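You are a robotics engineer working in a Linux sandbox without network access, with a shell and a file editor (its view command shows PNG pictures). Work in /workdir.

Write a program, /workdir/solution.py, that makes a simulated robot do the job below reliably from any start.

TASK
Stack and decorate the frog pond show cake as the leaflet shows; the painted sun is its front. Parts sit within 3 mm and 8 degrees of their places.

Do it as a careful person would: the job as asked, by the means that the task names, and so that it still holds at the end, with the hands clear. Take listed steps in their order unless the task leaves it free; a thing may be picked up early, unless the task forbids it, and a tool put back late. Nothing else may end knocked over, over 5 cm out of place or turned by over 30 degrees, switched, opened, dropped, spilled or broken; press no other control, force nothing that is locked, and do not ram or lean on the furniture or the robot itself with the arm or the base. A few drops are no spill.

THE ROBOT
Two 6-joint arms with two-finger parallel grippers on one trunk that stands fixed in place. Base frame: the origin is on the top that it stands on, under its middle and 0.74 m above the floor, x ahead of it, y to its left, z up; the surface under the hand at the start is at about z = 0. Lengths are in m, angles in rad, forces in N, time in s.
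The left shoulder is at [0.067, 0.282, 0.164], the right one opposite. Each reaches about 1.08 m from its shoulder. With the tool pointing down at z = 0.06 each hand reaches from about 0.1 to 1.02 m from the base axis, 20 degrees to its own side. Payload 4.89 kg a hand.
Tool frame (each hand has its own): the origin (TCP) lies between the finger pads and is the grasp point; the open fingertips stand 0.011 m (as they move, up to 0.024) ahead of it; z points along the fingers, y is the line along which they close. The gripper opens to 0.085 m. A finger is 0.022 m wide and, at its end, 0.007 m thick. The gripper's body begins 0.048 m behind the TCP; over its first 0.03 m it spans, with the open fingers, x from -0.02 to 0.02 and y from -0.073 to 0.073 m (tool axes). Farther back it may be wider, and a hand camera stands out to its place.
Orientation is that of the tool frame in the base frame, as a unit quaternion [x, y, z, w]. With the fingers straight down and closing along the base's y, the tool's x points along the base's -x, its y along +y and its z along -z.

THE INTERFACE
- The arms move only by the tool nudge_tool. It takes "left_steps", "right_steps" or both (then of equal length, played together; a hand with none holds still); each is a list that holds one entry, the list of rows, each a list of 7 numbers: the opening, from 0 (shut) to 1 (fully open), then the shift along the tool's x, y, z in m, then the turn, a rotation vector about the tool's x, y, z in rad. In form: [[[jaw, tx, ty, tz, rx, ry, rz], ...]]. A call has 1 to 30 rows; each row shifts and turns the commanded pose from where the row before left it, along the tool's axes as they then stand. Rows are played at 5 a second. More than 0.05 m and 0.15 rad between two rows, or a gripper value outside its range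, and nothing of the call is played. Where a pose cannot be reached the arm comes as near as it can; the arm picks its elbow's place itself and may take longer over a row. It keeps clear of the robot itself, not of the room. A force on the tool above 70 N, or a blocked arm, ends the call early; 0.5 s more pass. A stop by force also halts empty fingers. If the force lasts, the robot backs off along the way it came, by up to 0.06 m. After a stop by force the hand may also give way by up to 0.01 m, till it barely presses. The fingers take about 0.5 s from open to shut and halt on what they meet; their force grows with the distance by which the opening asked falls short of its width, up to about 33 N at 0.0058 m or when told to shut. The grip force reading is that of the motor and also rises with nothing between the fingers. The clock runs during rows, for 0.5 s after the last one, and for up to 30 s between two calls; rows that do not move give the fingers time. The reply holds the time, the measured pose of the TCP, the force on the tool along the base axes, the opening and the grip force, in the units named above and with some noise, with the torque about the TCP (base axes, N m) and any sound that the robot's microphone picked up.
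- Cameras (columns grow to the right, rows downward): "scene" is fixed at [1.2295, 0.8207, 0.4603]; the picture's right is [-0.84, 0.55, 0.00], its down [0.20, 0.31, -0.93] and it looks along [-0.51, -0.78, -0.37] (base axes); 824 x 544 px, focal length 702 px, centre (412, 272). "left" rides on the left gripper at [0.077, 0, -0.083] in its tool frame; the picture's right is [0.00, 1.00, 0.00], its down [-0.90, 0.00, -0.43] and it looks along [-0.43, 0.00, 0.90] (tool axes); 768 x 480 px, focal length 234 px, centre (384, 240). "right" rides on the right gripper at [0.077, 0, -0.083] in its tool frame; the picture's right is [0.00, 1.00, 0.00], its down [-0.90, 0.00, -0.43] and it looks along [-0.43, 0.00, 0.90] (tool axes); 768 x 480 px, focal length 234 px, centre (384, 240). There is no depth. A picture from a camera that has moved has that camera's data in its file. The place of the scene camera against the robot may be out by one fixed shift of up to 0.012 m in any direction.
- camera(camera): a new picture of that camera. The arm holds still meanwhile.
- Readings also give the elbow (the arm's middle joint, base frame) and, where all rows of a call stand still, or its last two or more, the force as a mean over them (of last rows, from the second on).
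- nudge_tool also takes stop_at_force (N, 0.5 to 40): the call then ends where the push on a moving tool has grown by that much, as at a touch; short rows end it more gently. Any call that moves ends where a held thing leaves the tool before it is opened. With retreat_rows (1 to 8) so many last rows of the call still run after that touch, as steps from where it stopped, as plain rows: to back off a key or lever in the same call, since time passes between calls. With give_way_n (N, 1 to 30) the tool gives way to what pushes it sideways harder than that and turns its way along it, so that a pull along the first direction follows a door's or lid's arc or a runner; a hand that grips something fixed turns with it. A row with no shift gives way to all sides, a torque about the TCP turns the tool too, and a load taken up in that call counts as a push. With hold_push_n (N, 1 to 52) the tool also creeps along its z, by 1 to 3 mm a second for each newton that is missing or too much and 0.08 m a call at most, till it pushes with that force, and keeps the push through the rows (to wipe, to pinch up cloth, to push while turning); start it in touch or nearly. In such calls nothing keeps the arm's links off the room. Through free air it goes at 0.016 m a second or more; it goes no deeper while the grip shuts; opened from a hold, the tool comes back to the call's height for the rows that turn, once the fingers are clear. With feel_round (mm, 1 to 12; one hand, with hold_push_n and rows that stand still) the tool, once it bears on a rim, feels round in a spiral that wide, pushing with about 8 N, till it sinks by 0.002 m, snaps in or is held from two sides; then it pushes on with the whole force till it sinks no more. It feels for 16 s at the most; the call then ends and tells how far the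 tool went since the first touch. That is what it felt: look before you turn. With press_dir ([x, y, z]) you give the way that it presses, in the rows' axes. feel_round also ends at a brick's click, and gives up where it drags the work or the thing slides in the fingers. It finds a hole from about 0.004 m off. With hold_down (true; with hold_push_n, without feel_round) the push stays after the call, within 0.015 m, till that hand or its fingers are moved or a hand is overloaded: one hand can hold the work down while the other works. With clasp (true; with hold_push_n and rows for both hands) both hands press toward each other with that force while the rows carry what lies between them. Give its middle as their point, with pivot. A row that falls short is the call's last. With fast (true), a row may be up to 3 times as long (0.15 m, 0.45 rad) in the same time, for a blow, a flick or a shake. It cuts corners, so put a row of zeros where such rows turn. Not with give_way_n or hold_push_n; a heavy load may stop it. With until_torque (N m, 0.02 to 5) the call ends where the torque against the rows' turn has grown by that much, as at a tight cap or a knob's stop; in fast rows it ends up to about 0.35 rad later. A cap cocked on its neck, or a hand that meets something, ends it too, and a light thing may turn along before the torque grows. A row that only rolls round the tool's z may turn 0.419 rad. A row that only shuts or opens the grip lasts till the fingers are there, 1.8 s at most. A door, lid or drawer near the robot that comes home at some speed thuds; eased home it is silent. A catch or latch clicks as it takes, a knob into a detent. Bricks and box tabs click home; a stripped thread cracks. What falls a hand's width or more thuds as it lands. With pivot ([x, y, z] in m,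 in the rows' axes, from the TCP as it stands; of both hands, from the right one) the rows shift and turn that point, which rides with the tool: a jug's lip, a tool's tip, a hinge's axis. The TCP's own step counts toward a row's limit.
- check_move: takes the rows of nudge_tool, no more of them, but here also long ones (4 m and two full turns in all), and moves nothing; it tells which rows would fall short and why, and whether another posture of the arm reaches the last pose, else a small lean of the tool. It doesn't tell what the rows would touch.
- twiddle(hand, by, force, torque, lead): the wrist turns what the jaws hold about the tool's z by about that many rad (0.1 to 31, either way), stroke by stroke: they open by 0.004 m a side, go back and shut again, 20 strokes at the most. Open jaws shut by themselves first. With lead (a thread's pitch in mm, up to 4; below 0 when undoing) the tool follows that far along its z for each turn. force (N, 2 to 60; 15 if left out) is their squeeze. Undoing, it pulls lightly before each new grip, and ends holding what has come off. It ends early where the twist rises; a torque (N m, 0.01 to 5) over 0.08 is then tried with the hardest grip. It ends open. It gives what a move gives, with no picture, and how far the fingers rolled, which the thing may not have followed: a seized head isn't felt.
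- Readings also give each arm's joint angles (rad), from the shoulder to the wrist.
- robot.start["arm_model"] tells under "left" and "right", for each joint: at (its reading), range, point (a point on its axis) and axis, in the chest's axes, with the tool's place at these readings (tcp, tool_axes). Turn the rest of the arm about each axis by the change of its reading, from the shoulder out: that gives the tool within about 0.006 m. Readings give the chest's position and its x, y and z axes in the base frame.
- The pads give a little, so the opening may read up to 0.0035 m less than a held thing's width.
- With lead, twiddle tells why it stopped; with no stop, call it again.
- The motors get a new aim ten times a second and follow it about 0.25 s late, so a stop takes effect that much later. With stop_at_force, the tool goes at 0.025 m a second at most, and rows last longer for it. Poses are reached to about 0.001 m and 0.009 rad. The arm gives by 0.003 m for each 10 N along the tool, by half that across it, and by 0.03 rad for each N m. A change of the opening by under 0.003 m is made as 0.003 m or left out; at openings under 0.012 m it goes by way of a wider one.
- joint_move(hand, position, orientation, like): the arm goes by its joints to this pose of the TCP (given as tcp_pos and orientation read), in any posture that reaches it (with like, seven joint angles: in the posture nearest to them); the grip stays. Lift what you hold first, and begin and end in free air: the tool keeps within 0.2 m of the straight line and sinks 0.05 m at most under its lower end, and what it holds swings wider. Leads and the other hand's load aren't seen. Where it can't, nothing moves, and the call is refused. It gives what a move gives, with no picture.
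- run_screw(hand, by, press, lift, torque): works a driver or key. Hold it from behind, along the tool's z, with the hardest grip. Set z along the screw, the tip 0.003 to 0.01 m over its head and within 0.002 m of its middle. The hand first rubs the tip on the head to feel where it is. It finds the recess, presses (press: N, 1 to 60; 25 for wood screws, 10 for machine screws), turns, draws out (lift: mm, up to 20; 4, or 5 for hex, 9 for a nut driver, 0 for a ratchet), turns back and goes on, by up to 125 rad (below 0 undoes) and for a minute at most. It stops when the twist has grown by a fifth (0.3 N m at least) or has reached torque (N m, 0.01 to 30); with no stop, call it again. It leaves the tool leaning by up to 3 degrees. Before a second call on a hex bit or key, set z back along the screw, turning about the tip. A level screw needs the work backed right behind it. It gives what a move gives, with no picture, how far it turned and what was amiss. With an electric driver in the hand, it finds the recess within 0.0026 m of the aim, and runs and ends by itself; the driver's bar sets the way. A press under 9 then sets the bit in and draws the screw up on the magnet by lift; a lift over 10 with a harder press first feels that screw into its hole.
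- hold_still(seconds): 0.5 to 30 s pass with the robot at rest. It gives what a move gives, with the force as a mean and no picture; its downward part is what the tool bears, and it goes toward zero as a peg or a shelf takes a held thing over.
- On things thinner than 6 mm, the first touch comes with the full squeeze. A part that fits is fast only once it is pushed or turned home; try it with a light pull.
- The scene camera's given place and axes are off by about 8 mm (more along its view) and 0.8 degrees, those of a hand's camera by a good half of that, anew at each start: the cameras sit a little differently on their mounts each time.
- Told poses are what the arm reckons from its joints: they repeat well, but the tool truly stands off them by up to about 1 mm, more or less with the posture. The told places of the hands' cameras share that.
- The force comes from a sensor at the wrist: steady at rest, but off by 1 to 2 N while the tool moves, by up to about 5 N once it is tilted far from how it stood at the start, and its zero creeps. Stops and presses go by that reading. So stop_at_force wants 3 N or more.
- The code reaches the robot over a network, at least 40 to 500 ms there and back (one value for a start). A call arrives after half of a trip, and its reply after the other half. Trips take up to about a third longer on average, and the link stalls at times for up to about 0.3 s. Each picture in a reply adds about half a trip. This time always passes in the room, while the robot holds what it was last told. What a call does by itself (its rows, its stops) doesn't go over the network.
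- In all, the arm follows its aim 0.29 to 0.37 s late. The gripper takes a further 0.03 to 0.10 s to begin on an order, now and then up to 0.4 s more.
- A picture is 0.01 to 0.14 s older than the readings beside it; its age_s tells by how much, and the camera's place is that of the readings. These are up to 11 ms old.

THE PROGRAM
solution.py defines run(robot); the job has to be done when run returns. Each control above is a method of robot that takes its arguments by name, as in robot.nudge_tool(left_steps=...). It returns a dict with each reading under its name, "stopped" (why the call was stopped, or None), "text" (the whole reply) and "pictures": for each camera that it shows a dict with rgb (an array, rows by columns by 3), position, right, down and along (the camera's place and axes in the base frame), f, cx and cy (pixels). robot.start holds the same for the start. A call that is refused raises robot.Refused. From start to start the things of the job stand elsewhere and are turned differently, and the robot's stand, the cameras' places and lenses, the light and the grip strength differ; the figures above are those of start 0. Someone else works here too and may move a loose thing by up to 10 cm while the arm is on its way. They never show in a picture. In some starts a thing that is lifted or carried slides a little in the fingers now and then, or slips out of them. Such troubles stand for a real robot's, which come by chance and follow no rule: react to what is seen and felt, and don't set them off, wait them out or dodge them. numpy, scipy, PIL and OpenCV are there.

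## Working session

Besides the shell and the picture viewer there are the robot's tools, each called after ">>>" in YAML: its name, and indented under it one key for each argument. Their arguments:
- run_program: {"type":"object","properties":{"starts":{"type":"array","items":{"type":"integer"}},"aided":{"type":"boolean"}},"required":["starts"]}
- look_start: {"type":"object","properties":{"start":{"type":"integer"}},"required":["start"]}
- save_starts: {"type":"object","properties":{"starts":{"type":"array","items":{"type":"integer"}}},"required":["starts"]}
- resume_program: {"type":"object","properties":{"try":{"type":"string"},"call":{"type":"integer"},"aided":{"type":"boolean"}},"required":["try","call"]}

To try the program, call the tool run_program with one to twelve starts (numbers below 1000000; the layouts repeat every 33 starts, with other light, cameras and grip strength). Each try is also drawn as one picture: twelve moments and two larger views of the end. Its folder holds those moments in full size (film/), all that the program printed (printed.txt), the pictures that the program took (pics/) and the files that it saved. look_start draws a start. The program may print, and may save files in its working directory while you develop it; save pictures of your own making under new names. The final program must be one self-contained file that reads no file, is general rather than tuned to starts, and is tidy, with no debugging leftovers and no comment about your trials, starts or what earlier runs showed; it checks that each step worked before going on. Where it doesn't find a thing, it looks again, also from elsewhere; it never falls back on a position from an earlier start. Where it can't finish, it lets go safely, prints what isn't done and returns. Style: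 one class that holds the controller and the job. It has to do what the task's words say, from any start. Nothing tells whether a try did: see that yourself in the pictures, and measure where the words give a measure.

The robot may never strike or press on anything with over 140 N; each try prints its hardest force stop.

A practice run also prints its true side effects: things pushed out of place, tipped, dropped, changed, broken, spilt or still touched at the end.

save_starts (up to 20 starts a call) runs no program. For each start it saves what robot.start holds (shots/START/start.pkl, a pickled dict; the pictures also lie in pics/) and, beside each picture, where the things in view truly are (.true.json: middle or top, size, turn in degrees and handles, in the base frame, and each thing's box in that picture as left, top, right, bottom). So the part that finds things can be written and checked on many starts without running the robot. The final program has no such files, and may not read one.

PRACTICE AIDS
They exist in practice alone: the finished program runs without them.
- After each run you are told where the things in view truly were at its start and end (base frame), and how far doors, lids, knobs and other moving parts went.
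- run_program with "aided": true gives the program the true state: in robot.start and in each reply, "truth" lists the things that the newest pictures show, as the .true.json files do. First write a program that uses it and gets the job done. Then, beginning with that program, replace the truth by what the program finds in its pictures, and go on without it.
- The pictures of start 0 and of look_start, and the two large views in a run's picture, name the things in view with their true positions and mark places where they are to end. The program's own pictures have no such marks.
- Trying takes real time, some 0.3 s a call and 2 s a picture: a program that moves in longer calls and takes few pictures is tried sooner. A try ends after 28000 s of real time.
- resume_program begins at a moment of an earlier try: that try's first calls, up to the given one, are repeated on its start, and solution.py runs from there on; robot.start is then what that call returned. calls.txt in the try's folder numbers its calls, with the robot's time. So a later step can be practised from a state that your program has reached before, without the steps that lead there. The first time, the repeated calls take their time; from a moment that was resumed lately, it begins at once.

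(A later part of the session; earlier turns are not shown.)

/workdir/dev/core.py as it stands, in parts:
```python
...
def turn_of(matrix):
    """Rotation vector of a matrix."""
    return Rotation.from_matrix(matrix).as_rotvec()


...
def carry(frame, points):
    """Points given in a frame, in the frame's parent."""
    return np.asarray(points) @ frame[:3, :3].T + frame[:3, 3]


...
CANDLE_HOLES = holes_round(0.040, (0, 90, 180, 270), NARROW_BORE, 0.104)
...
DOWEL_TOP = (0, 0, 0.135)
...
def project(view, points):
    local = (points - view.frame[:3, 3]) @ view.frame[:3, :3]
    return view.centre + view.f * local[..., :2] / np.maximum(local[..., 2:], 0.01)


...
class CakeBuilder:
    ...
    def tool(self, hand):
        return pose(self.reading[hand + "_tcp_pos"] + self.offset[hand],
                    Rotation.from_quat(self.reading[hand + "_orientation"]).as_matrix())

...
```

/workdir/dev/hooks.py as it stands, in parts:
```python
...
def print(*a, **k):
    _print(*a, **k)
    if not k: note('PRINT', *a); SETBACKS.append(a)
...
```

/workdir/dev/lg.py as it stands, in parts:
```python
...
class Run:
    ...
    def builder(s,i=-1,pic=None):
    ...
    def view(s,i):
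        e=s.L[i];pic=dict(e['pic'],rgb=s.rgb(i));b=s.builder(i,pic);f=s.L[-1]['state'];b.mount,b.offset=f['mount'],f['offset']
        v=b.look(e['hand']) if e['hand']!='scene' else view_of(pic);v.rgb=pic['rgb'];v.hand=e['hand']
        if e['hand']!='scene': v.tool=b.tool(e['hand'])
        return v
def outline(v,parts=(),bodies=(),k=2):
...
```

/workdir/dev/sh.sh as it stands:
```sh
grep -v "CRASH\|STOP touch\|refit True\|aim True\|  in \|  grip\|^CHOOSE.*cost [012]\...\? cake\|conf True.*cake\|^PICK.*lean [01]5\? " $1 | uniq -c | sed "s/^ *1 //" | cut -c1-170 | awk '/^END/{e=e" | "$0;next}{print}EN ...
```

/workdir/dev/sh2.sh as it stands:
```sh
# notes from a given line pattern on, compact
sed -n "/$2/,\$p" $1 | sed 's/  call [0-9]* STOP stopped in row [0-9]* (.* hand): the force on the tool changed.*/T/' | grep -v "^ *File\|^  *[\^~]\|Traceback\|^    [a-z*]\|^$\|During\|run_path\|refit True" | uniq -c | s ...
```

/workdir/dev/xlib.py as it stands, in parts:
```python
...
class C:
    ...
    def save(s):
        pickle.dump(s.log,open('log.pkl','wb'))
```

```bash
cd /workdir/dev; for s in 73 67 52 57 60; do echo "== $s"; sh sh.sh ../runs/017_start$s/notes.txt; done
```

```text
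== 73
FORGET 38 pic16 lily pad [746.5 368.9   0.6] 0.72
FORGET 42 pic18 lily pad [592.8 483.6  -1. ] 0.72
FORGET 46 pic20 water lily [663.8 472.1  -1. ] 0.49
SEARCH 46 pic20 missing [] t 125
CHOOSE left lily pad [592.1 481.2   0.1] 2.2 cost 3.39 cake cpu 54
PICK 132-143 pic38 left lily pad [592.9 480.5   0. ] 0.0 sc 0.91 lean 30 spin 90 gap 30.0 Fz 0.2
CHOOSE right lily pad [778.3 297.8   0.9] 1.3 cost 6.6 cake cpu 63
PICK 154-166 pic42 right lily pad [778.7 297.7   0. ] 0.0 sc 0.78 lean 45 spin 90 gap 30.0 Fz 1.2
      3 NOPLAN
LEAFLET left [ 0.0295 -0.0264  0.    ] [ 10.2 -26.    0. ] -3.8 0.0030103681493246492
UNBLOCK left   2.8 cpu 144
  aim False [0. 0. 0.]
  call 398 STOP stopped in row 1 (left hand): the held thing left the tool; the commanded pose is now the measured one
PRINT setback: the left hand was stopped: stopped in row 1 (left hand): the held thing left the tool; the commanded pose is now the measured one
FORGET 399 pic89 frog [738.4 223.1  51.2] 0.92
SEARCH 403 pic91 missing [] t 806
CHOOSE right frog [749.4 217.2  17.9] 89.4 cost 16.8 TABLE cpu 179
PICK 403-415 pic93 right frog [750.2 217.2  18.2] 91.9 sc 0.9 lean 75 spin 95 gap 34.8 Fz 0.4
  call 431 STOP stopped in row 4 (right hand): the held thing left the tool; the commanded pose is now the measured one
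PRINT setback: the right hand was stopped: stopped in row 4 (right hand): the held thing left the tool; the commanded pose is now the measured one
FORGET 432 pic96 frog [ 654.  -299.9   60.5] 0.88
SEARCH 436 pic98 missing [] t 874
PICK 436-447 pic100 right frog [ 555.4 -312.8   20.6] 96.0 sc 0.9 lean 45 spin -60 gap 35.5 Fz -2.4
  aim False [0. 0. 0.]
  call 503 STOP stopped in row 4 (right hand): the force on the tool changed by as much as was asked; the commanded pose now lies on the row's line, as far along as the t
cpu 209 sim 1097.1 calls 552 pics 122

== 67
FORGET 38 pic16 water lily [681.5 391.7   0.7] 0.51
SEARCH 38 pic16 missing [] t 94
  call 56 STOP stopped in row 5 (right hand): the force on the tool changed by as much as was asked; the commanded pose now lies on the row's line, as far along as the to
      2 NOPLAN
CHOOSE left lily pad [765.4 349.3   1.5] 57.0 cost 10.11 cake cpu 63
UNBLOCK left fine  10.1 cpu 63
PICK 165-175 pic44 left lily pad [764.8 350.3   1.5] 57.0 sc 0.86 lean 50 spin 90 gap 30.0 Fz -1.5
  call 296 STOP stopped in row 10 (left hand): the force on the tool changed by as much as was asked; the commanded pose now lies on the row's line, as far along as the t
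cpu 106 sim 895.0 calls 474 pics 103

== 52
FORGET 38 pic16 water lily [882.  405.6  10.8] 0.54
FORGET 42 pic18 lily pad [596.7 378.7   0.2] 0.73
FORGET 46 pic20 water lily [987.7 482.2  12.5] 0.47
SEARCH 46 pic20 missing [] t 138
CHOOSE left lily pad [976.3  53.5   0.1] 2.5 cost 15.0 cake cpu 57
PRINT setback: there is no grip on the lily pad
      2 NOPLAN
CHOOSE right lily pad [975.1  54.1   0. ] 0.0 cost 4.55 cake cpu 69
UNBLOCK right fine  4.6 cpu 69
PICK 183-195 pic49 right lily pad [975.4  53.9   0. ] 0.0 sc 0.83 lean 45 spin 90 gap 30.4 Fz -1.5
CHOOSE left water lily [880.  406.1  10.1] 83.4 cost 4.97 cake cpu 80
PICK 229-237 pic57 left water lily [879.  405.4  14. ] 90.0 sc 0.7 lean 60 spin 90 gap 26.7 Fz 0.0
PICK 379-391 pic86 left frog [963.2 229.6   0. ] 0.0 sc 0.94 lean 30 spin 45 gap 34.3 Fz -0.1
CHOOSE left candle [ 801.1 -127.6   12.5] 0.6 cost 3.39 cake cpu 109
  call 437 STOP stopped in row 3 (left hand): the arm was blocked (forearm on something outside); the commanded pose is now the measured one
PRINT setback: the left hand was stopped: stopped in row 3 (left hand): the arm was blocked (forearm on something outside); the commanded pose is now the measured one
CHOOSE left candle [ 801.4 -128.2   11.8] 0.0 cost 3.09 cake cpu 124
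PICK 438-446 pic98 left candle [ 801.4 -128.3   11.8] 0.0 sc 0.66 lean 10 spin 90 gap 9.9 Fz 0.4
PICK 457-467 pic102 right candle [ 800.4 -181.8   11.8] 0.0 sc 0.72 lean 10 spin 90 gap 9.9 Fz -0.7
cpu 135 sim 1150.0 calls 500 pics 110

== 57
FORGET 38 pic16 lily pad [756.1 404.8  -0.1] 0.74
FORGET 42 pic18 water lily [618.6 498.9   2.9] 0.49
SEARCH 42 pic18 missing [] t 107
PICK 42-54 pic20 right pillar [ 636.2 -407.     0. ] 0.0 sc 0.91 lean 30 spin 90 gap 20.4 Fz -0.3
  call 153 STOP stopped in row 11 (left hand): the force on the tool changed by as much as was asked; the commanded pose now lies on the row's line, as far along as the t
      3 NOPLAN
LEAFLET left [ 0.0314 -0.0242  0.    ] [ 13.6 -28.1   0. ] -4.0 0.002369854656685516
UNBLOCK left   2.4 cpu 162
CHOOSE left lily pad [756.7 404.1   0. ] 0.0 cost 3.0 cake cpu 167
PICK 195-206 pic50 left lily pad [756.5 404.4   0. ] 0.0 sc 0.86 lean 30 spin 90 gap 30.0 Fz -1.0
  call 237 STOP stopped in row 3 (left hand): the force on the tool changed by as much as was asked; the commanded pose now lies on the row's line, as far along as the to
  call 339 STOP stopped in row 3 (left hand): the force on the tool changed by as much as was asked; the commanded pose now lies on the row's line, as far along as the to
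PICK 342-354 pic78 right middle tier [ 448.6 -419.1    0.2] 0.0 sc 0.87 lean 30 spin 15 gap 12.0 Fz -1.0
      2   aim False [0. 0. 0.]
PRINT setback: the place for the middle tier does not show
      2   aim False [0. 0. 0.]
PRINT setback: the place for the middle tier does not show
      2   aim False [0. 0. 0.]
PRINT setback: the place for the middle tier does not show
FORGET 374 pic84 middle tier [ 448.8 -419.2    0.6] 0.87
SEARCH 378 pic86 missing [] t 782
PICK 378-386 pic88 right middle tier [ 448.2 -419.6    0.9] 0.0 sc 0.96 lean 30 spin 120 gap 12.0 Fz -2.6
      2   aim False [0. 0. 0.]
PRINT setback: the place for the middle tier does not show
  call 515 STOP stopped in row 4 (right hand): the force on the tool changed by as much as was asked; the commanded pose now lies on the row's line, as far along as the t
cpu 219 sim 1085.2 calls 542 pics 121

== 60
FORGET 38 pic16 water lily [722.  419.8  -1.4] 0.52
FORGET 42 pic18 water lily [621.  329.8  -0.6] 0.52
SEARCH 42 pic18 missing [] t 112
CHOOSE left lily pad [800.5 377.6   5.6] 1.9 cost 3.27 cake cpu 40
PICK 153-161 pic40 left lily pad [800.2 379.7   0. ] 0.0 sc 0.93 lean 30 spin 90 gap 30.4 Fz -0.7
  call 169 STOP stopped in row 4 (left hand): the force on the tool changed by as much as was asked; the commanded pose now lies on the row's line, as far along as the to
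  call 173 STOP stopped in row 4 (left hand): the force on the tool changed by as much as was asked; the commanded pose now lies on the row's line, as far along as the to
  call 179 STOP stopped in row 6 (left hand): the force on the tool changed by as much as was asked; the commanded pose now lies on the row's line, as far along as the to
      5 NOPLAN
CHOOSE left lily pad [971.9  -7.5   0. ] 0.0 cost 8.04 cake cpu 99
LEAFLET left [ 0.0545 -0.0319  0.    ] [ 23.4 -28.3   0. ] -7.3 0.0026536824129877734
CHOOSE left lily pad [971.9  -7.5   0. ] 0.0 cost 11.09 cake cpu 100
UNBLOCK left   11.1 cpu 100
PICK 200-209 pic48 left lily pad [972.3  -7.8   0. ] 0.0 sc 0.91 lean 30 spin 90 gap 30.1 Fz -0.8
  call 371 STOP stopped in row 6 (right hand): the force on the tool changed by as much as was asked; the commanded pose now lies on the row's line, as far along as the t
  call 379 STOP stopped in row 6 (right hand): the force on the tool changed by as much as was asked; the commanded pose now lies on the row's line, as far along as the t
  call 386 STOP stopped in row 6 (right hand): the force on the tool changed by as much as was asked; the commanded pose now lies on the row's line, as far along as the t
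  call 391 STOP stopped in row 6 (right hand): the force on the tool changed by as much as was asked; the commanded pose now lies on the row's line, as far along as the t
PICK 406-417 pic82 right small tier [1008.  -224.7    0. ] 0.0 sc 0.95 lean 30 spin 135 gap 53.6 Fz -0.6
  call 425 STOP stopped in row 8 (right hand): the force on the tool changed by as much as was asked; the commanded pose now lies on the row's line, as far along as the t
  call 431 STOP stopped in row 7 (right hand): the force on the tool changed by as much as was asked; the commanded pose now lies on the row's line, as far along as the t
  call 437 STOP stopped in row 8 (right hand): the force on the tool changed by as much as was asked; the commanded pose now lies on the row's line, as far along as the t
  call 443 STOP stopped in row 8 (right hand): the force on the tool changed by as much as was asked; the commanded pose now lies on the row's line, as far along as the t
  call 449 STOP stopped in row 7 (right hand): the force on the tool changed by as much as was asked; the commanded pose now lies on the row's line, as far along as the t
  call 454 STOP stopped in row 9 (right hand): the force on the tool changed by as much as was asked; the commanded pose now lies on the row's line, as far along as the t
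  call 460 STOP stopped in row 9 (right hand): the force on the tool changed by as much as was asked; the commanded pose now lies on the row's line, as far along as the t
  call 466 STOP stopped in row 8 (right hand): the force on the tool changed by as much as was asked; the commanded pose now lies on the row's line, as far along as the t
  call 472 STOP stopped in row 8 (right hand): the force on the tool changed by as much as was asked; the commanded pose now lies on the row's line, as far along as the t
  call 478 STOP stopped in row 8 (right hand): the force on the tool changed by as much as was asked; the commanded pose now lies on the row's line, as far along as the t
  call 484 STOP stopped in row 8 (right hand): the force on the tool changed by as much as was asked; the commanded pose now lies on the row's line, as far along as the t
  call 490 STOP stopped in row 7 (right hand): the force on the tool changed by as much as was asked; the commanded pose now lies on the row's line, as far along as the t
  call 494 STOP stopped in row 8 (right hand): the force on the tool changed by as much as was asked; the commanded pose now lies on the row's line, as far along as the t
  call 500 STOP stopped in row 7 (right hand): the force on the tool changed by as much as was asked; the commanded pose now lies on the row's line, as far along as the t
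  call 506 STOP stopped in row 8 (right hand): the force on the tool changed by as much as was asked; the commanded pose now lies on the row's line, as far along as the t
  call 512 STOP stopped in row 8 (right hand): the force on the tool changed by as much as was asked; the commanded pose now lies on the row's line, as far along as the t
  call 518 STOP stopped in row 8 (right hand): the force on the tool changed by as much as was asked; the commanded pose now lies on the row's line, as far along as the t
  call 524 STOP stopped in row 8 (right hand): the force on the tool changed by as much as was asked; the commanded pose now lies on the row's line, as far along as the t
  call 530 STOP stopped in row 7 (right hand): the force on the tool changed by as much as was asked; the commanded pose now lies on the row's line, as far along as the t
PRINT setback: the hole was not found
  call 540 STOP stopped in row 9 (right hand): the force on the tool changed by as much as was asked; the commanded pose now lies on the row's line, as far along as the t
  call 546 STOP stopped in row 8 (right hand): the force on the tool changed by as much as was asked; the commanded pose now lies on the row's line, as far along as the t
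  call 551 STOP stopped in row 8 (right hand): the force on the tool changed by as much as was asked; the commanded pose now lies on the row's line, as far along as the t
  call 557 STOP stopped in row 8 (right hand): the force on the tool changed by as much as was asked; the commanded pose now lies on the row's line, as far along as the t
  call 563 STOP stopped in row 8 (right hand): the force on the tool changed by as much as was asked; the commanded pose now lies on the row's line, as far along as the t
  call 569 STOP stopped in row 8 (right hand): the force on the tool changed by as much as was asked; the commanded pose now lies on the row's line, as far along as the t
  call 575 STOP stopped in row 7 (right hand): the force on the tool changed by as much as was asked; the commanded pose now lies on the row's line, as far along as the t
  call 581 STOP stopped in row 8 (right hand): the force on the tool changed by as much as was asked; the commanded pose now lies on the row's line, as far along as the t
  call 587 STOP stopped in row 8 (right hand): the force on the tool changed by as much as was asked; the commanded pose now lies on the row's line, as far along as the t
  call 593 STOP stopped in row 8 (right hand): the force on the tool changed by as much as was asked; the commanded pose now lies on the row's line, as far along as the t
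  call 599 STOP stopped in row 8 (right hand): the force on the tool changed by as much as was asked; the commanded pose now lies on the row's line, as far along as the t
  call 605 STOP stopped in row 8 (right hand): the force on the tool changed by as much as was asked; the commanded pose now lies on the row's line, as far along as the t
  call 611 STOP stopped in row 8 (right hand): the force on the tool changed by as much as was asked; the commanded pose now lies on the row's line, as far along as the t
  call 617 STOP stopped in row 8 (right hand): the force on the tool changed by as much as was asked; the commanded pose now lies on the row's line, as far along as the t
  call 623 STOP stopped in row 8 (right hand): the force on the tool changed by as much as was asked; the commanded pose now lies on the row's line, as far along as the t
  call 629 STOP stopped in row 8 (right hand): the force on the tool changed by as much as was asked; the commanded pose now lies on the row's line, as far along as the t
  call 635 STOP stopped in row 7 (right hand): the force on the tool changed by as much as was asked; the commanded pose now lies on the row's line, as far along as the t
  call 641 STOP stopped in row 7 (right hand): the force on the tool changed by as much as was asked; the commanded pose now lies on the row's line, as far along as the t
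  call 645 STOP stopped in row 8 (right hand): the force on the tool changed by as much as was asked; the commanded pose now lies on the row's line, as far along as the t
PRINT setback: the hole was not found
  call 653 STOP stopped in row 8 (right hand): the force on the tool changed by as much as was asked; the commanded pose now lies on the row's line, as far along as the t
  call 659 STOP stopped in row 8 (right hand): the force on the tool changed by as much as was asked; the commanded pose now lies on the row's line, as far along as the t
  call 665 STOP stopped in row 8 (right hand): the force on the tool changed by as much as was asked; the commanded pose now lies on the row's line, as far along as the t
  call 671 STOP stopped in row 9 (right hand): the force on the tool changed by as much as was asked; the commanded pose now lies on the row's line, as far along as the t
  call 677 STOP stopped in row 8 (right hand): the force on the tool changed by as much as was asked; the commanded pose now lies on the row's line, as far along as the t
  call 683 STOP stopped in row 8 (right hand): the force on the tool changed by as much as was asked; the commanded pose now lies on the row's line, as far along as the t
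  call 689 STOP stopped in row 8 (right hand): the force on the tool changed by as much as was asked; the commanded pose now lies on the row's line, as far along as the t
  call 695 STOP stopped in row 7 (right hand): the force on the tool changed by as much as was asked; the commanded pose now lies on the row's line, as far along as the t
  call 699 STOP stopped in row 8 (right hand): the force on the tool changed by as much as was asked; the commanded pose now lies on the row's line, as far along as the t
  call 705 STOP stopped in row 8 (right hand): the force on the tool changed by as much as was asked; the commanded pose now lies on the row's line, as far along as the t
  call 711 STOP stopped in row 8 (right hand): the force on the tool changed by as much as was asked; the commanded pose now lies on the row's line, as far along as the t
  call 717 STOP stopped in row 8 (right hand): the force on the tool changed by as much as was asked; the commanded pose now lies on the row's line, as far along as the t
  call 723 STOP stopped in row 8 (right hand): the force on the tool changed by as much as was asked; the commanded pose now lies on the row's line, as far along as the t
  call 728 STOP stopped in row 8 (right hand): the force on the tool changed by as much as was asked; the commanded pose now lies on the row's line, as far along as the t
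  call 734 STOP stopped in row 8 (right hand): the force on the tool changed by as much as was asked; the commanded pose now lies on the row's line, as far along as the t
  call 740 STOP stopped in row 8 (right hand): the force on the tool changed by as much as was asked; the commanded pose now lies on the row's line, as far along as the t
  call 746 STOP stopped in row 8 (right hand): the force on the tool changed by as much as was asked; the commanded pose now lies on the row's line, as far along as the t
  call 752 STOP stopped in row 8 (right hand): the force on the tool changed by as much as was asked; the commanded pose now lies on the row's line, as far along as the t
  call 758 STOP stopped in row 8 (right hand): the force on the tool changed by as much as was asked; the commanded pose now lies on the row's line, as far along as the t
PRINT setback: the hole was not found
  call 765 STOP stopped in row 4 (right hand): the force on the tool changed by as much as was asked; the commanded pose now lies on the row's line, as far along as the t
FORGET 767 pic85 small tier [1008.7 -225.     9.8] 0.95
SEARCH 771 pic87 missing [] t 1439
PICK 771-780 pic89 right small tier [1008.5 -225.1    0. ] 0.0 sc 0.94 lean 30 spin 105 gap 53.3 Fz -1.8
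  call 789 STOP stopped in row 4 (right hand): the force on the tool changed by as much as was asked; the commanded pose now lies on the row's line, as far along as the t
  call 813 STOP stopped in row 4 (left hand): the force on the tool changed by as much as was asked; the commanded pose now lies on the row's line, as far along as the to
      2   aim False [0. 0. 0.]
PRINT setback: nothing bears the part
      2   aim False [0. 0. 0.]
  call 884 STOP stopped in row 5 (right hand): the force on the tool changed by as much as was asked; the commanded pose now lies on the row's line, as far along as the t
  call 890 STOP stopped in row 5 (right hand): the force on the tool changed by as much as was asked; the commanded pose now lies on the row's line, as far along as the t
  call 896 STOP stopped in row 4 (right hand): the force on the tool changed by as much as was asked; the commanded pose now lies on the row's line, as far along as the t
  call 900 STOP stopped in row 4 (right hand): the force on the tool changed by as much as was asked; the commanded pose now lies on the row's line, as far along as the t
  call 906 STOP stopped in row 4 (right hand): the force on the tool changed by as much as was asked; the commanded pose now lies on the row's line, as far along as the t
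  call 912 STOP stopped in row 4 (right hand): the force on the tool changed by as much as was asked; the commanded pose now lies on the row's line, as far along as the t
  call 918 STOP stopped in row 4 (right hand): the force on the tool changed by as much as was asked; the commanded pose now lies on the row's line, as far along as the t
  call 924 STOP stopped in row 5 (right hand): the force on the tool changed by as much as was asked; the commanded pose now lies on the row's line, as far along as the t
  call 930 STOP stopped in row 4 (right hand): the force on the tool changed by as much as was asked; the commanded pose now lies on the row's line, as far along as the t
  call 936 STOP stopped in row 4 (right hand): the force on the tool changed by as much as was asked; the commanded pose now lies on the row's line, as far along as the t
  call 942 STOP stopped in row 5 (right hand): the force on the tool changed by as much as was asked; the commanded pose now lies on the row's line, as far along as the t
  call 948 STOP stopped in row 4 (right hand): the force on the tool changed by as much as was asked; the commanded pose now lies on the row's line, as far along as the t
  call 954 STOP stopped in row 4 (right hand): the force on the tool changed by as much as was asked; the commanded pose now lies on the row's line, as far along as the t
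CHOOSE left candle [ 780.4 -184.5   12.2] 1.1 cost 4.3 cake cpu 141
PICK 988-1000 pic119 right candle [ 777.5 -238.7   13.3] 0.0 sc 0.72 lean 10 spin 90 gap 9.9 Fz -2.2
cpu 153 sim 1942.2 calls 1033 pics 127
```

```bash
cd /workdir/dev; cat > sh.sh <<'E'
grep -v "CRASH\|force on the tool changed\|refit True\|aim True\|  in \|  grip\|^CHOOSE.*cost [012]\...\? cake\|conf True.*cake\|^PICK.*lean [01]5\? " $1 | uniq -c | sed "s/^ *1 //" | cut -c1-170 | awk '/^END/{e=e" | "$0;next}{print}END{gsub(/END /,"",e);print e}'
E
sh sh2.sh ../runs/017_start60/notes.txt "PICK.*middle tier" 60; cat lg.py; ls ../runs/017_start60 | head -20
```

```text
PICK 350-362 pic76 right middle tier [ 912.3 -439.4   -0.1] 0.0 sc 0.92 lean 15 spin 0 gap 12.1 Fz -3.1
  aim True [0.5 0.4 0. ]
  grip pic78 [ 1.7 -0.3  6.4] [ 0.1  0.  -0. ] sc 0.83
4T;  grip pic79 [-0.1  0.1 -0.2] [-0.1 -0.   0. ] sc 0.86
  in [ 3.3 -0.5 -0.4] F [-1.8  0.1  1.4] calls 37
  conf True pic80 0.9 [0. 0. 0.] cake t 828
CHOOSE right small tier [1007.3 -225.4    1.4] 2.7 cost 1.19 cake cpu 118
PICK 406-417 pic82 right small tier [1008.  -224.7    0. ] 0.0 sc 0.95 lean 30 spin 135 gap 53.6 Fz -0.6
  grip pic83 [0. 0. 0.] [0. 0. 0.] sc 0.95
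  aim True [0.1 0.6 0. ]
19T;PRINT setback: the hole was not found
  grip pic84 [0. 0. 0.] [0. 0. 0.] sc 0.95
  aim True [ 1.9 -1.  -0.1]
19T;PRINT setback: the hole was not found
  grip pic85 [0. 0. 0.] [0. 0. 0.] sc 0.95
  aim True [-0.2 -0.4 -0. ]
19T;PRINT setback: the hole was not found
T;FORGET 767 pic85 small tier [1008.7 -225.     9.8] 0.95
SEARCH 771 pic87 missing [] t 1439
CHOOSE right small tier [1008.2 -225.5   -1.8] 2.0 cost 1.38 cake cpu 122
PICK 771-780 pic89 right small tier [1008.5 -225.1    0. ] 0.0 sc 0.94 lean 30 spin 105 gap 53.3 Fz -1.8
  grip pic90 [ 2.7 -0.4  4.8] [ 0.  0. -0.] sc 0.97
  aim True [-1.2  0.8  0.2]
T;  in [ 0.   0.2 -0.7] F [-0.5  1.9  6. ] calls 7
  conf True pic91 0.49 [0. 0. 0.] cake t 1480
CHOOSE left frog [960.8 331.9   0.2] 1.9 cost 0.74 cake cpu 124
PICK 792-804 pic93 left frog [961.  330.6   0. ] 0.0 sc 0.93 lean 15 spin 90 gap 35.7 Fz -0.9
  grip pic94 [0.2 0.1 0.7] [-0.7 -0.  -2.3] sc 0.93
  aim True [-0.5  0.  -0. ]
T;  in [-0.9 -0.  -0.9] F [-0.7 -0.3  6. ] calls 7
  conf True pic97 0.95 [-0.3 -0.2 -0.3] cake t 1534
CHOOSE left frog [794.8   2.2 220. ] 0.0 cost 1.0 cake cpu 127
PICK 820-828 pic99 left frog [794.7   2.1 220.3] 0.0 sc 0.95 lean 15 spin 60 gap 34.7 Fz -0.9
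  grip pic100 [0.5 0.5 1.9] [-0.4 -0.  -1.4] sc 0.93
  aim True [-0.5 -0.4 -0. ]
  in [ 0.5  0.2 -1.6] F [ 0.1 -0.9  2.7] calls 7
  conf True pic101 0.95 [0.1 0.4 0.5] cake t 1571
CHOOSE right candle [ 831.4 -240.3   12.9] 1.9 cost 1.7 cake cpu 129
PICK 840-851 pic103 right candle [ 831.5 -241.7   12.1] 0.0 sc 0.72 lean 15 spin 90 gap 9.9 Fz -2.9
  grip pic104 [-1.1  0.2  3.9] [-0. -0. -0.] sc 0.65
      2   aim False [0. 0. 0.]
  aim True [ 0.5  0.3 -0. ]
  grip pic107 [ 0.3  0.  -1. ] [ 0. -0.  0.] sc 0.7
PRINT setback: nothing bears the part
  grip pic108 [-0.3 -0.3  1. ] [-0. -0. -0.] sc 0.69
      2   aim False [0. 0. 0.]
  aim True [ 0.   0.2 -0. ]
  grip pic111 [-0.8  0.2  2.8] [-0.  0. -0.] sc 0.63
13T;  grip pic112 [ 0.4  0.1 -1.6] [ 0. -0.  0.] sc 0.64
  in [-2.9 -0.8 -3.1] F [-1.1 -0.7  0.3] calls 84
  conf True pic113 0.7 [-0.1 -0.4  2.3] cake t 1793
CHOOSE left candle [ 780.4 -184.5   12.2] 1.1 cost 4.3 cake cpu 141
PICK 965-977 pic115 left candle [ 780.2 -184.7   13.3] 0.0 sc 0.62 lean 15 spin 90 gap 9.9 Fz -1.1
  grip pic116 [0.3 0.1 1.1] [-0. -0.  0.] sc 0.61
  aim True [ 0.1 -0.2  0. ]
  in [ 0.4 -0.1 -0.1] F [ 0.  -0.6  1.7] calls 6
  conf True pic117 0.55 [0. 0. 0.] cake t 1852
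CHOOSE right candle [ 777.9 -236.9   13.2] 2.4 cost 0.54 cake cpu 146
PICK 988-1000 pic119 right candle [ 777.5 -238.7   13.3] 0.0 sc 0.72 lean 10 spin 90 gap 9.9 Fz -2.2
  grip pic120 [0.3 0.  1.7] [-0. -0.  0.] sc 0.69
from core import *
import core,pickle,glob,json,os,sys,time
from PIL import Image
from vu import sheet
np.set_printoptions(precision=4,suppress=True,linewidth=200)
KINDS={k.name:k for k,_ in STOCK}
class Fake:
    def __init__(s,st,pic): s.start=st['reading'];s.pic=pic
    def camera(s,camera): return {'pictures':{camera:s.pic}}
class Run:
    def __init__(s,name):
        s.dir=sorted(glob.glob(f'/workdir/runs/{name}'))[-1];s.L=pickle.load(open(s.dir+'/log.pkl','rb'))
        s.files=sorted((f for f in glob.glob(s.dir+'/pics/*.png') if not os.path.basename(f).startswith('000_')),key=lambda f:int(os.path.basename(f).split('_')[0]))
    def builder(s,i=-1,pic=None):
        st=pickle.loads(pickle.dumps(s.L[i]['state']));b=CakeBuilder(Fake(st,pic))
        for k in('opening','mount','offset','cake','table','leaflet','boards','marks','unseen','mishaps'):
            if k in st: setattr(b,k,st[k])
        if isinstance(b.leaflet,np.ndarray): b.leaflet=Record(frame=b.leaflet,doubt=0.002)
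        b.parts=[Record(**{**p,'kind':KINDS[p['kind']]}) for p in st['parts']]
        if b.leaflet and not hasattr(b.leaflet,"home"): b.leaflet.home=b.leaflet.frame
        b.held={h:None if j is None else b.parts[j] for h,j in st['held'].items()}
        return b
    def rgb(s,i): return np.array(Image.open(s.files[i]).convert('RGB'))
    def view(s,i):
        e=s.L[i];pic=dict(e['pic'],rgb=s.rgb(i));b=s.builder(i,pic);f=s.L[-1]['state'];b.mount,b.offset=f['mount'],f['offset']
        v=b.look(e['hand']) if e['hand']!='scene' else view_of(pic);v.rgb=pic['rgb'];v.hand=e['hand']
        if e['hand']!='scene': v.tool=b.tool(e['hand'])
        return v
def outline(v,parts=(),bodies=(),k=2):
    im=cv2.resize(v.rgb,None,fx=k,fy=k,interpolation=cv2.INTER_CUBIC)
    def poly(P,c):
        if ((P-v.frame[:3,3])@v.frame[:3,2]).min()<0.02: return
        px=(project(v,P)+.5)*k-.5;cv2.polylines(im,[cv2.convexHull((np.clip(px,-3000,3000)*8).astype(np.int32))],True,c,1,cv2.LINE_AA,3)
    for p in parts:
        for sh in p.kind.shapes: poly(carry(p.frame,sh[0]),(0,0,255))
    for b in bodies:
        h=b.half;poly(carry(b.frame,np.vstack([ring(h[0],-h[1]),ring(h[0],h[1])]) if len(h)==2 else h*(2*np.indices((2,2,2)).reshape(3,-1).T-1)),(255,0,0))
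    return im
def crop(v,pt,size=0.05,parts=(),px=300):
    c=project(v,pt);r=size*v.f/np.linalg.norm(pt-v.frame[:3,3]);k=px/(2*r)
    w=Record(frame=v.frame,f=v.f*k,centre=(v.centre-c)*k+px/2)
    w.rgb=cv2.warpAffine(v.rgb,np.array([[k,0,px/2-k*c[0]],[0,k,px/2-k*c[1]]]),(px,px),flags=cv2.INTER_CUBIC)
    return outline(w,parts,k=1)
def deg(f): return round(np.degrees(angle_between(Z,f[:3,2])),1)
def tri(obs):
    A=np.zeros((3,3));b=np.zeros(3)
    for v,px in obs:
        d=sight(v,np.array(px,float));M=np.eye(3)-np.outer(d,d);A+=M;b+=M@v.frame[:3,3]
    return np.linalg.solve(A,b)
def panel(v,p,bodies,floor=-1,px=192):
    m=carry(p.frame,p.kind.middle);w=window_on(v,m,p.kind.radius+8*MM,p.kind.colours,bodies)
    warp=lens(v)@v.frame[:3,:3].T@w.frame[:3,:3]@np.linalg.inv(lens(w))
    rgb=cv2.warpPerspective(v.rgb,warp,(192,192),flags=cv2.INTER_CUBIC|cv2.WARP_INVERSE_MAP);rgb=(255*(rgb/255.)**0.7).astype(np.uint8)
    def c(a): a=np.dstack([a,np.zeros((WINDOW,WINDOW,3))])[...,:3];return cv2.resize((a*200).astype(np.uint8)+(50*(1-w.counts.min(2)))[...,None].astype(np.uint8),(192,192),interpolation=cv2.INTER_LINEAR)
    return cv2.resize(np.vstack([rgb,c(w.seen),c(drawn(w,p.kind,p.frame,floor))]),(px,3*px))
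def truth(start):
    T=[]
    for f in glob.glob(f'/workdir/shots/{start%33}/pics/*.true.json'):
        for t in json.load(open(f))['things']:
            if not any(t['name']==u['name'] and t['centre']==u['centre'] for u in T): T.append(t)
    return T
def picks(r):
    """(pic index of last pick view, hand, kind) from the notes"""
    import re
    return [(int(m[1]),m[2],m[3].strip()) for m in re.finditer(r'PICK \S+ pic(\d+) (\w+) ([a-z ]+)\[',open(r.dir+'/notes.txt').read())]
calls.txt
film
film.png
log.pkl
notes.txt
pics
printed.txt
solution.py
```

```bash
cd /workdir/dev; cat src/40_vision.py
```

```text
# ---------------------------------------------------------------- pictures

def chroma_of(rgb):
    image = rgb.astype(np.float32) + 4
    return np.dstack([np.log(image[..., 0] / image[..., 1]), np.log(image[..., 2] / image[..., 1]),
                      image[..., 1]])


def tint_of(rgb):
    """The colour of the pink table in a picture."""
    colour = chroma_of(cv2.blur(rgb, (5, 5))[::3, ::3]).reshape(-1, 3)
    pink = (np.abs(colour[:, 0] - 0.24) < 0.16) & (np.abs(colour[:, 1]) < 0.18) & (colour[:, 2] > 90)
    return np.median(colour[pink], 0) if pink.sum() > 300 else np.array([0.2, 0.0, 170.0])


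def view_of(picture):
    """A picture with its camera, and its colours taken against the table's."""
    left, _, right = np.linalg.svd(np.column_stack([picture[axis] for axis in ("right", "down", "along")]))
    frame = pose(picture["position"], left @ right)
    tint, colour = tint_of(picture["rgb"]), chroma_of(picture["rgb"])
    colour[..., :2] -= tint[:2]
    colour[..., 2] /= tint[2]
    return Record(told=frame, frame=frame, f=picture["f"], centre=np.array([picture["cx"], picture["cy"]]) - 0.5,
                  colour=colour, free=np.ones(colour.shape[:2], np.uint8),
                  unclipped=(picture["rgb"][..., 0] < 252).astype(np.uint8))


def matte(colour, name):
    """How far each pixel is of a colour, from 0 to 1."""
    *limits, soft = COLOURS[name]
    result = np.ones(colour.shape[:-1], np.float32)
    for channel, (low, high) in enumerate(limits):
        inside = np.minimum(colour[..., channel] - low, high - colour[..., channel])
        result *= np.clip(inside / soft + 0.5, 0, 1)
    return result


def project(view, points):
    local = (points - view.frame[:3, 3]) @ view.frame[:3, :3]
    return view.centre + view.f * local[..., :2] / np.maximum(local[..., 2:], 0.01)


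def sight(view, pixel):
    """The direction in which a pixel looks."""
    return unit(view.frame[:3, :3] @ np.append((pixel - view.centre) / view.f, 1))


def shows(view, point, reach=0.0):
    """Whether a point, or one within reach of it, lies in the picture and clear of the gripper."""
    points = point + reach * np.array([(0, 0, 0), (1, 0, 0), (-1, 0, 0), (0, 1, 0), (0, -1, 0)]) @ view.frame[:3, :3].T
    return ndimage.map_coordinates(view.free, project(view, points)[:, ::-1].T, order=0).any()


def paint(image, pixels, value):
    """Fill the convex hull of some pixel positions."""
    hull = cv2.convexHull((np.clip(pixels, -30000, 30000) * 8).round().astype(np.int32))
    cv2.fillConvexPoly(image, hull, value, cv2.LINE_8, 3)


def plan_view(view, frame, half, step):
    """A view resampled on a frame's xy plane: colours, where they are valid, and the points."""
    xs, ys = (np.arange(-size, size + step / 2, step) for size in half)
    points = carry(frame, np.dstack([*np.meshgrid(xs, ys), np.zeros((len(ys), len(xs)))]))
    pixels = project(view, points).astype(np.float32)
    colour = cv2.remap(view.colour, pixels, None, cv2.INTER_LINEAR)
    return colour, cv2.remap(view.free, pixels, None, cv2.INTER_NEAREST) > 0, points


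def opened(mask, size):
    disc = cv2.getStructuringElement(cv2.MORPH_ELLIPSE, (size, size))
    return cv2.morphologyEx(mask.astype(np.uint8), cv2.MORPH_OPEN, disc) > 0


def regions(mask):
    """The connected regions of a mask, largest first."""
    labels, count = ndimage.label(mask)
    sizes = np.bincount(labels.ravel(), minlength=count + 1)[1:]
    return (labels == 1 + index for index in np.argsort(-sizes))


def rectangle(points):
    """Least rectangle round points on a level: its frame, with x the long way, and half sizes."""
    (x, y), sizes, degrees = cv2.minAreaRect(points[:, :2].astype(np.float32) / MM)
    yaw = np.radians(degrees) + (np.pi / 2 if sizes[0] < sizes[1] else 0)
    return pose((x * MM, y * MM, points[0, 2]), turn(Z * yaw)), np.sort(sizes)[::-1] * MM / 2


def find_hole(view, frame, hole, search):
    """The pixel at the middle of a dark hole that is expected at a place in a frame, or None."""
    *place, bore = hole
    size, step = bore + search + 2 * MM, 0.3 * MM
    colour, valid, points = plan_view(view, frame @ pose(place), (size, size), step)
    bright = colour[..., 2]
    if not valid.all():
        return None
    ground = np.percentile(bright, 75)
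    best = None
    for region in regions(bright < 0.66 * ground):
        share = region.sum() * step ** 2 / (np.pi * bore ** 2)
        if share < 0.45:
            break
        wide = cv2.dilate(region.astype(np.uint8), np.ones((9, 9))) > 0
        rim = (cv2.dilate(wide.astype(np.uint8), np.ones((3, 3))) > 0) & ~wide
        spread = np.linalg.eigvalsh(np.cov(np.argwhere(region).T))
        touches = region[[0, -1]].any() or region[:, [0, -1]].any()
        if share > 1.5 or touches or spread[1] > 1.5 * spread[0] or bright[rim].min() < 0.72 * ground:
            continue
        weight = wide * np.clip((0.84 - bright / np.median(bright[rim])) / 0.3, 0, 1)
        middle = np.tensordot(weight, points, 2) / weight.sum()
        off = np.linalg.norm(middle - carry(frame, place))
        if best is None or off < best[0]:
            best = off, middle
    return None if best is None else project(view, best[1])


def moved_level(frame, change):
    """A frame shifted by three numbers and turned about the vertical by a fourth."""
    return pose(frame[:3, 3] + change[:3], turn(Z * change[3]) @ frame[:3, :3])


def spot_holes(views, frame, holes, search):
    """The holes of a pattern that views show, each as (view, point in the pattern, pixel)."""
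    found = [(view, np.array(hole[:3]), find_hole(view, frame, hole, search))
             for view in views for hole in holes]
    return [item for item in found if item[2] is not None]


def hole_misses(found, frame):
    return np.concatenate([project(view, carry(frame, point)) - pixel for view, point, pixel in found])


def fit_holes(views, frame, holes, searches=(0.004, 0.002), leeway=(0.05, 0.05, 0.02, 0.5)):
    """Fit a level pattern of holes to views: its frame and the holes that agree with it."""
    start, found = frame, []
    for search in searches:
        found = spot_holes(views, frame, holes, search)
        if not found:
            return start, []
        fit = least_squares(
            lambda amounts: np.append(hole_misses(found, moved_level(start, amounts * leeway)), 0.2 * amounts),
            np.zeros(4), loss="soft_l1", f_scale=0.5)
        frame = moved_level(start, fit.x * leeway)
    return frame, [item for item in found if np.linalg.norm(hole_misses([item], frame)) < 1.5]


def fit_mount(found, frame):
    """A camera's error on its mount, a pattern's frame and the miss, from holes seen in several views."""
    def misses(change):
        for view, _, _ in found:
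            view.frame = view.told @ pose(change[4:7], turn(change[7:]))
        return np.append(hole_misses(found, moved_level(frame, change)), 30 * change[4:])

    change = np.zeros(10)
    for scale in (3, 0.3):
        change = least_squares(misses, change, loss="cauchy", f_scale=scale, x_scale=0.001).x
    return pose(change[4:7], turn(change[7:])), moved_level(frame, change), np.percentile(np.abs(misses(change)), 80)


def find_cake(view):
    """The cake's rough frame from the colours of its top, or None."""
    step = 0.003
    colour, valid, points = plan_view(view, pose((0.75, 0, CAKE_TOP)), (0.4, 0.45), step)
    top = (matte(colour, "pond") > 0.5) & valid
    size = 2 * int(0.09 / step) + 1
    disc = cv2.getStructuringElement(cv2.MORPH_ELLIPSE, (size, size)).astype(np.float32)
    cover, water = (cv2.filter2D(mask.astype(np.float32), -1, disc / disc.sum(), borderType=cv2.BORDER_CONSTANT)
                    for mask in (top, top & (matte(colour, "teal") > 0.5)))
    cover *= water > 0.6 * water.max()
    if cover.max() < 0.25:
        return None
    middle = points[np.unravel_index(cover.argmax(), cover.shape)]
    inside = np.linalg.norm(points - middle, axis=-1) < CAKE_RADIUS
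    bank = opened(top & inside & (colour[..., 1] < -0.17) & (colour[..., 0] > -0.5), 3)
    if not bank.any():
        return None
    back = points[next(regions(bank))].mean(0) - middle
    return pose(middle, turn(Z * (np.arctan2(back[1], back[0]) - np.pi / 2)))


def cake_in(view, yaw=None, holes=CAKE_HOLES):
    """The cake's frame by the holes in one view, and those holes; its turn may be given roughly."""
    frame = find_cake(view)
    if frame is None:
        return None, []
    yaws = heading(frame) + np.radians((0, -10, 10, -20, 20, -30, 30, -40, 40)) if yaw is None else [yaw]
    return max((fit_holes([view], pose(frame[:3, 3], turn(Z * yaw)), holes, (0.009, 0.003)) for yaw in yaws),
               key=lambda fit: len(fit[1]))


def table_plan(views, name, height=0.0, step=0.003):
    """Where views show a colour on a level, where they show anything, and the points."""
    votes = seen = 0
    for view in views:
        colour, valid, points = plan_view(view, pose((0.7, 0, height)), (0.55, 0.9), step)
        votes, seen = votes + valid * matte(colour, name), seen + valid
    return votes / np.maximum(seen, 1), seen > 0, points


def find_table(views):
    """The table's frame, with x along it toward the left, and its half sizes; or None."""
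    share, _, points = table_plan(views, "table")
    region = next(regions(opened(share > 0.4, 5)), None)
    if region is None:
        return None
    frame, half = rectangle(points[region])
    return (frame if frame[1, 0] > 0 else frame @ pose(rotation=turn(Z * np.pi))), half


def find_leaflet(view, table, half, cake):
    """The frame at the middle of the leaflet's foot, with x toward the reader, and its doubt; or None."""
    colour, valid, points = plan_view(view, pose(cake[:3, 3] * (1, 1, 0) - 0.27 * X), (0.16, 0.4), 0.002)
    on_table = np.abs(carry(inverse(table), points)[..., 0]) < half[0] - 0.02
    off_cake = np.linalg.norm((points - cake[:3, 3])[..., :2], axis=-1) > 0.135
    paper = valid & on_table & off_cake & (matte(colour, "table") < 0.5)
    plain = ndimage.binary_fill_holes(paper & (np.abs(colour[..., 1]) < 0.2))
    region = next(regions(ndimage.binary_opening(plain, np.ones((11, 11)))), None)
    if region is None:
        return None
    columns = np.flatnonzero(region.any(1))
    front = np.array([points[row, np.flatnonzero(region[row])[-1], :2] for row in columns])
    best = np.zeros(len(front), bool)
    for first in range(0, len(front) - 60, 8):
        along = unit(front[first + 60] - front[first])
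        near = np.abs((front - front[first]) @ (along[1], -along[0])) < 0.003
        best = max(best, near, key=np.sum)
    if best.sum() < 100:
        return None
    foot = front[best]
    slope, offset = np.polyfit(foot[:, 1], foot[:, 0], 1)
    doubt = abs(np.ptp(foot[:, 1]) * np.hypot(1, slope) - LEAFLET_SIZE[0]) / 2
    y = (foot[:, 1].min() + foot[:, 1].max()) / 2
    return Record(frame=pose((offset + slope * y, y, 0), turn(-Z * np.arctan(slope))), doubt=doubt) if doubt < 0.05 else None


def find_board(views, board):
    """The frame in the top of a wooden board, or None."""
    share, _, points = table_plan(views, "wood", board.height)
    for region in regions(opened(ndimage.binary_closing(share > 0.5, iterations=2), 5)):
        frame, half = rectangle(points[region])
        if np.abs(half - board.half).max() < 0.015:
            fits = [fit_holes(views, frame @ pose(rotation=turn(Z * yaw)), board.holes, (0.008, 0.003))
                    for yaw in (0, np.pi)]
            fitted, found = max(fits, key=lambda fit: len(fit[1]))
            return fitted if len(found) >= 4 else frame
    return None
```

```bash
cd /workdir/dev; cat > d1.py <<'E'
from lg import *
r=Run('017_start60')
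ims=[]
for i in (78,83,84,90,104,111):
    v=r.view(i);b=r.builder(i);h=v.hand;p=b.held[h]
    ps=[]
    if p: p.frame=v.tool@p.in_hand; ps=[p]
    im=outline(v,ps,k=1)[:, 134:634].copy()
    for hole in CANDLE_HOLES+[DOWEL_TOP]:
        c=project(v,carry(b.cake.frame,np.array(hole[:3])))-(134,0);cv2.circle(im,tuple(int(x) for x in c.round()),1,(255,0,0),-1)
    ims.append(im); print(i,h,v.tool[:3,3],np.degrees(turn_of(v.tool[:3,:3])).round(0),b.cake.frame[:3,3], np.round(r.L[i]['state']['reading'][h+'_joint angles'],2))
Image.fromarray(np.vstack([np.hstack(ims[:3]),np.hstack(ims[3:])])).save('/workdir/v/a.png')
print(r.L[-1]['state']['mount'],r.L[-1]['state']['offset'])
E
python d1.py
```

```text
78 right [0.7917 0.0027 0.2652] [ -4. 165.   1.] [0.795  0.0025 0.0822] [0.39 0.74 0.   0.83 1.83 1.66 0.33]
83 right [0.7916 0.0001 0.2956] [-61. 139.  16.] [0.795  0.0025 0.0822] [ 0.29  0.6   0.    1.11  2.16  1.32 -0.48]
84 right [0.7903 0.0012 0.297 ] [-23. 148.   6.] [0.7951 0.003  0.0822] [0.37 0.6  0.   1.13 2.25 1.61 0.06]
90 right [ 0.797  -0.0023  0.2978] [-97. 121.  26.] [0.7968 0.0016 0.0821] [ 0.22  0.69  0.    0.9   1.83  1.1  -1.07]
104 right [0.8386 0.0043 0.2912] [-178.   -5.  -24.] [0.7945 0.002  0.0823] [ 0.37  0.92  0.    0.46  1.63  1.65 -2.83]
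111 right [0.8395 0.0048 0.2962] [-178.   -5.  -23.] [0.7951 0.0026 0.0822] [ 0.37  0.94  0.    0.41  1.59  1.65 -2.83]
{'left': array([[ 1.    , -0.0064,  0.0017,  0.001 ],
       [ 0.0064,  0.9999,  0.0102, -0.001 ],
       [-0.0017, -0.0102,  0.9999,  0.0123],
       [ 0.    ,  0.    ,  0.    ,  1.    ]]), 'right': array([[ 1.    ,  0.0077,  0.0063, -0.0003],
       [-0.0077,  1.    ,  0.0041,  0.0039],
       [-0.0062, -0.0042,  1.    ,  0.0072],
       [ 0.    ,  0.    ,  0.    ,  1.    ]])} {'left': array([0.    , 0.    , 0.0009]), 'right': array([0.0002, 0.0002, 0.0018])}
```

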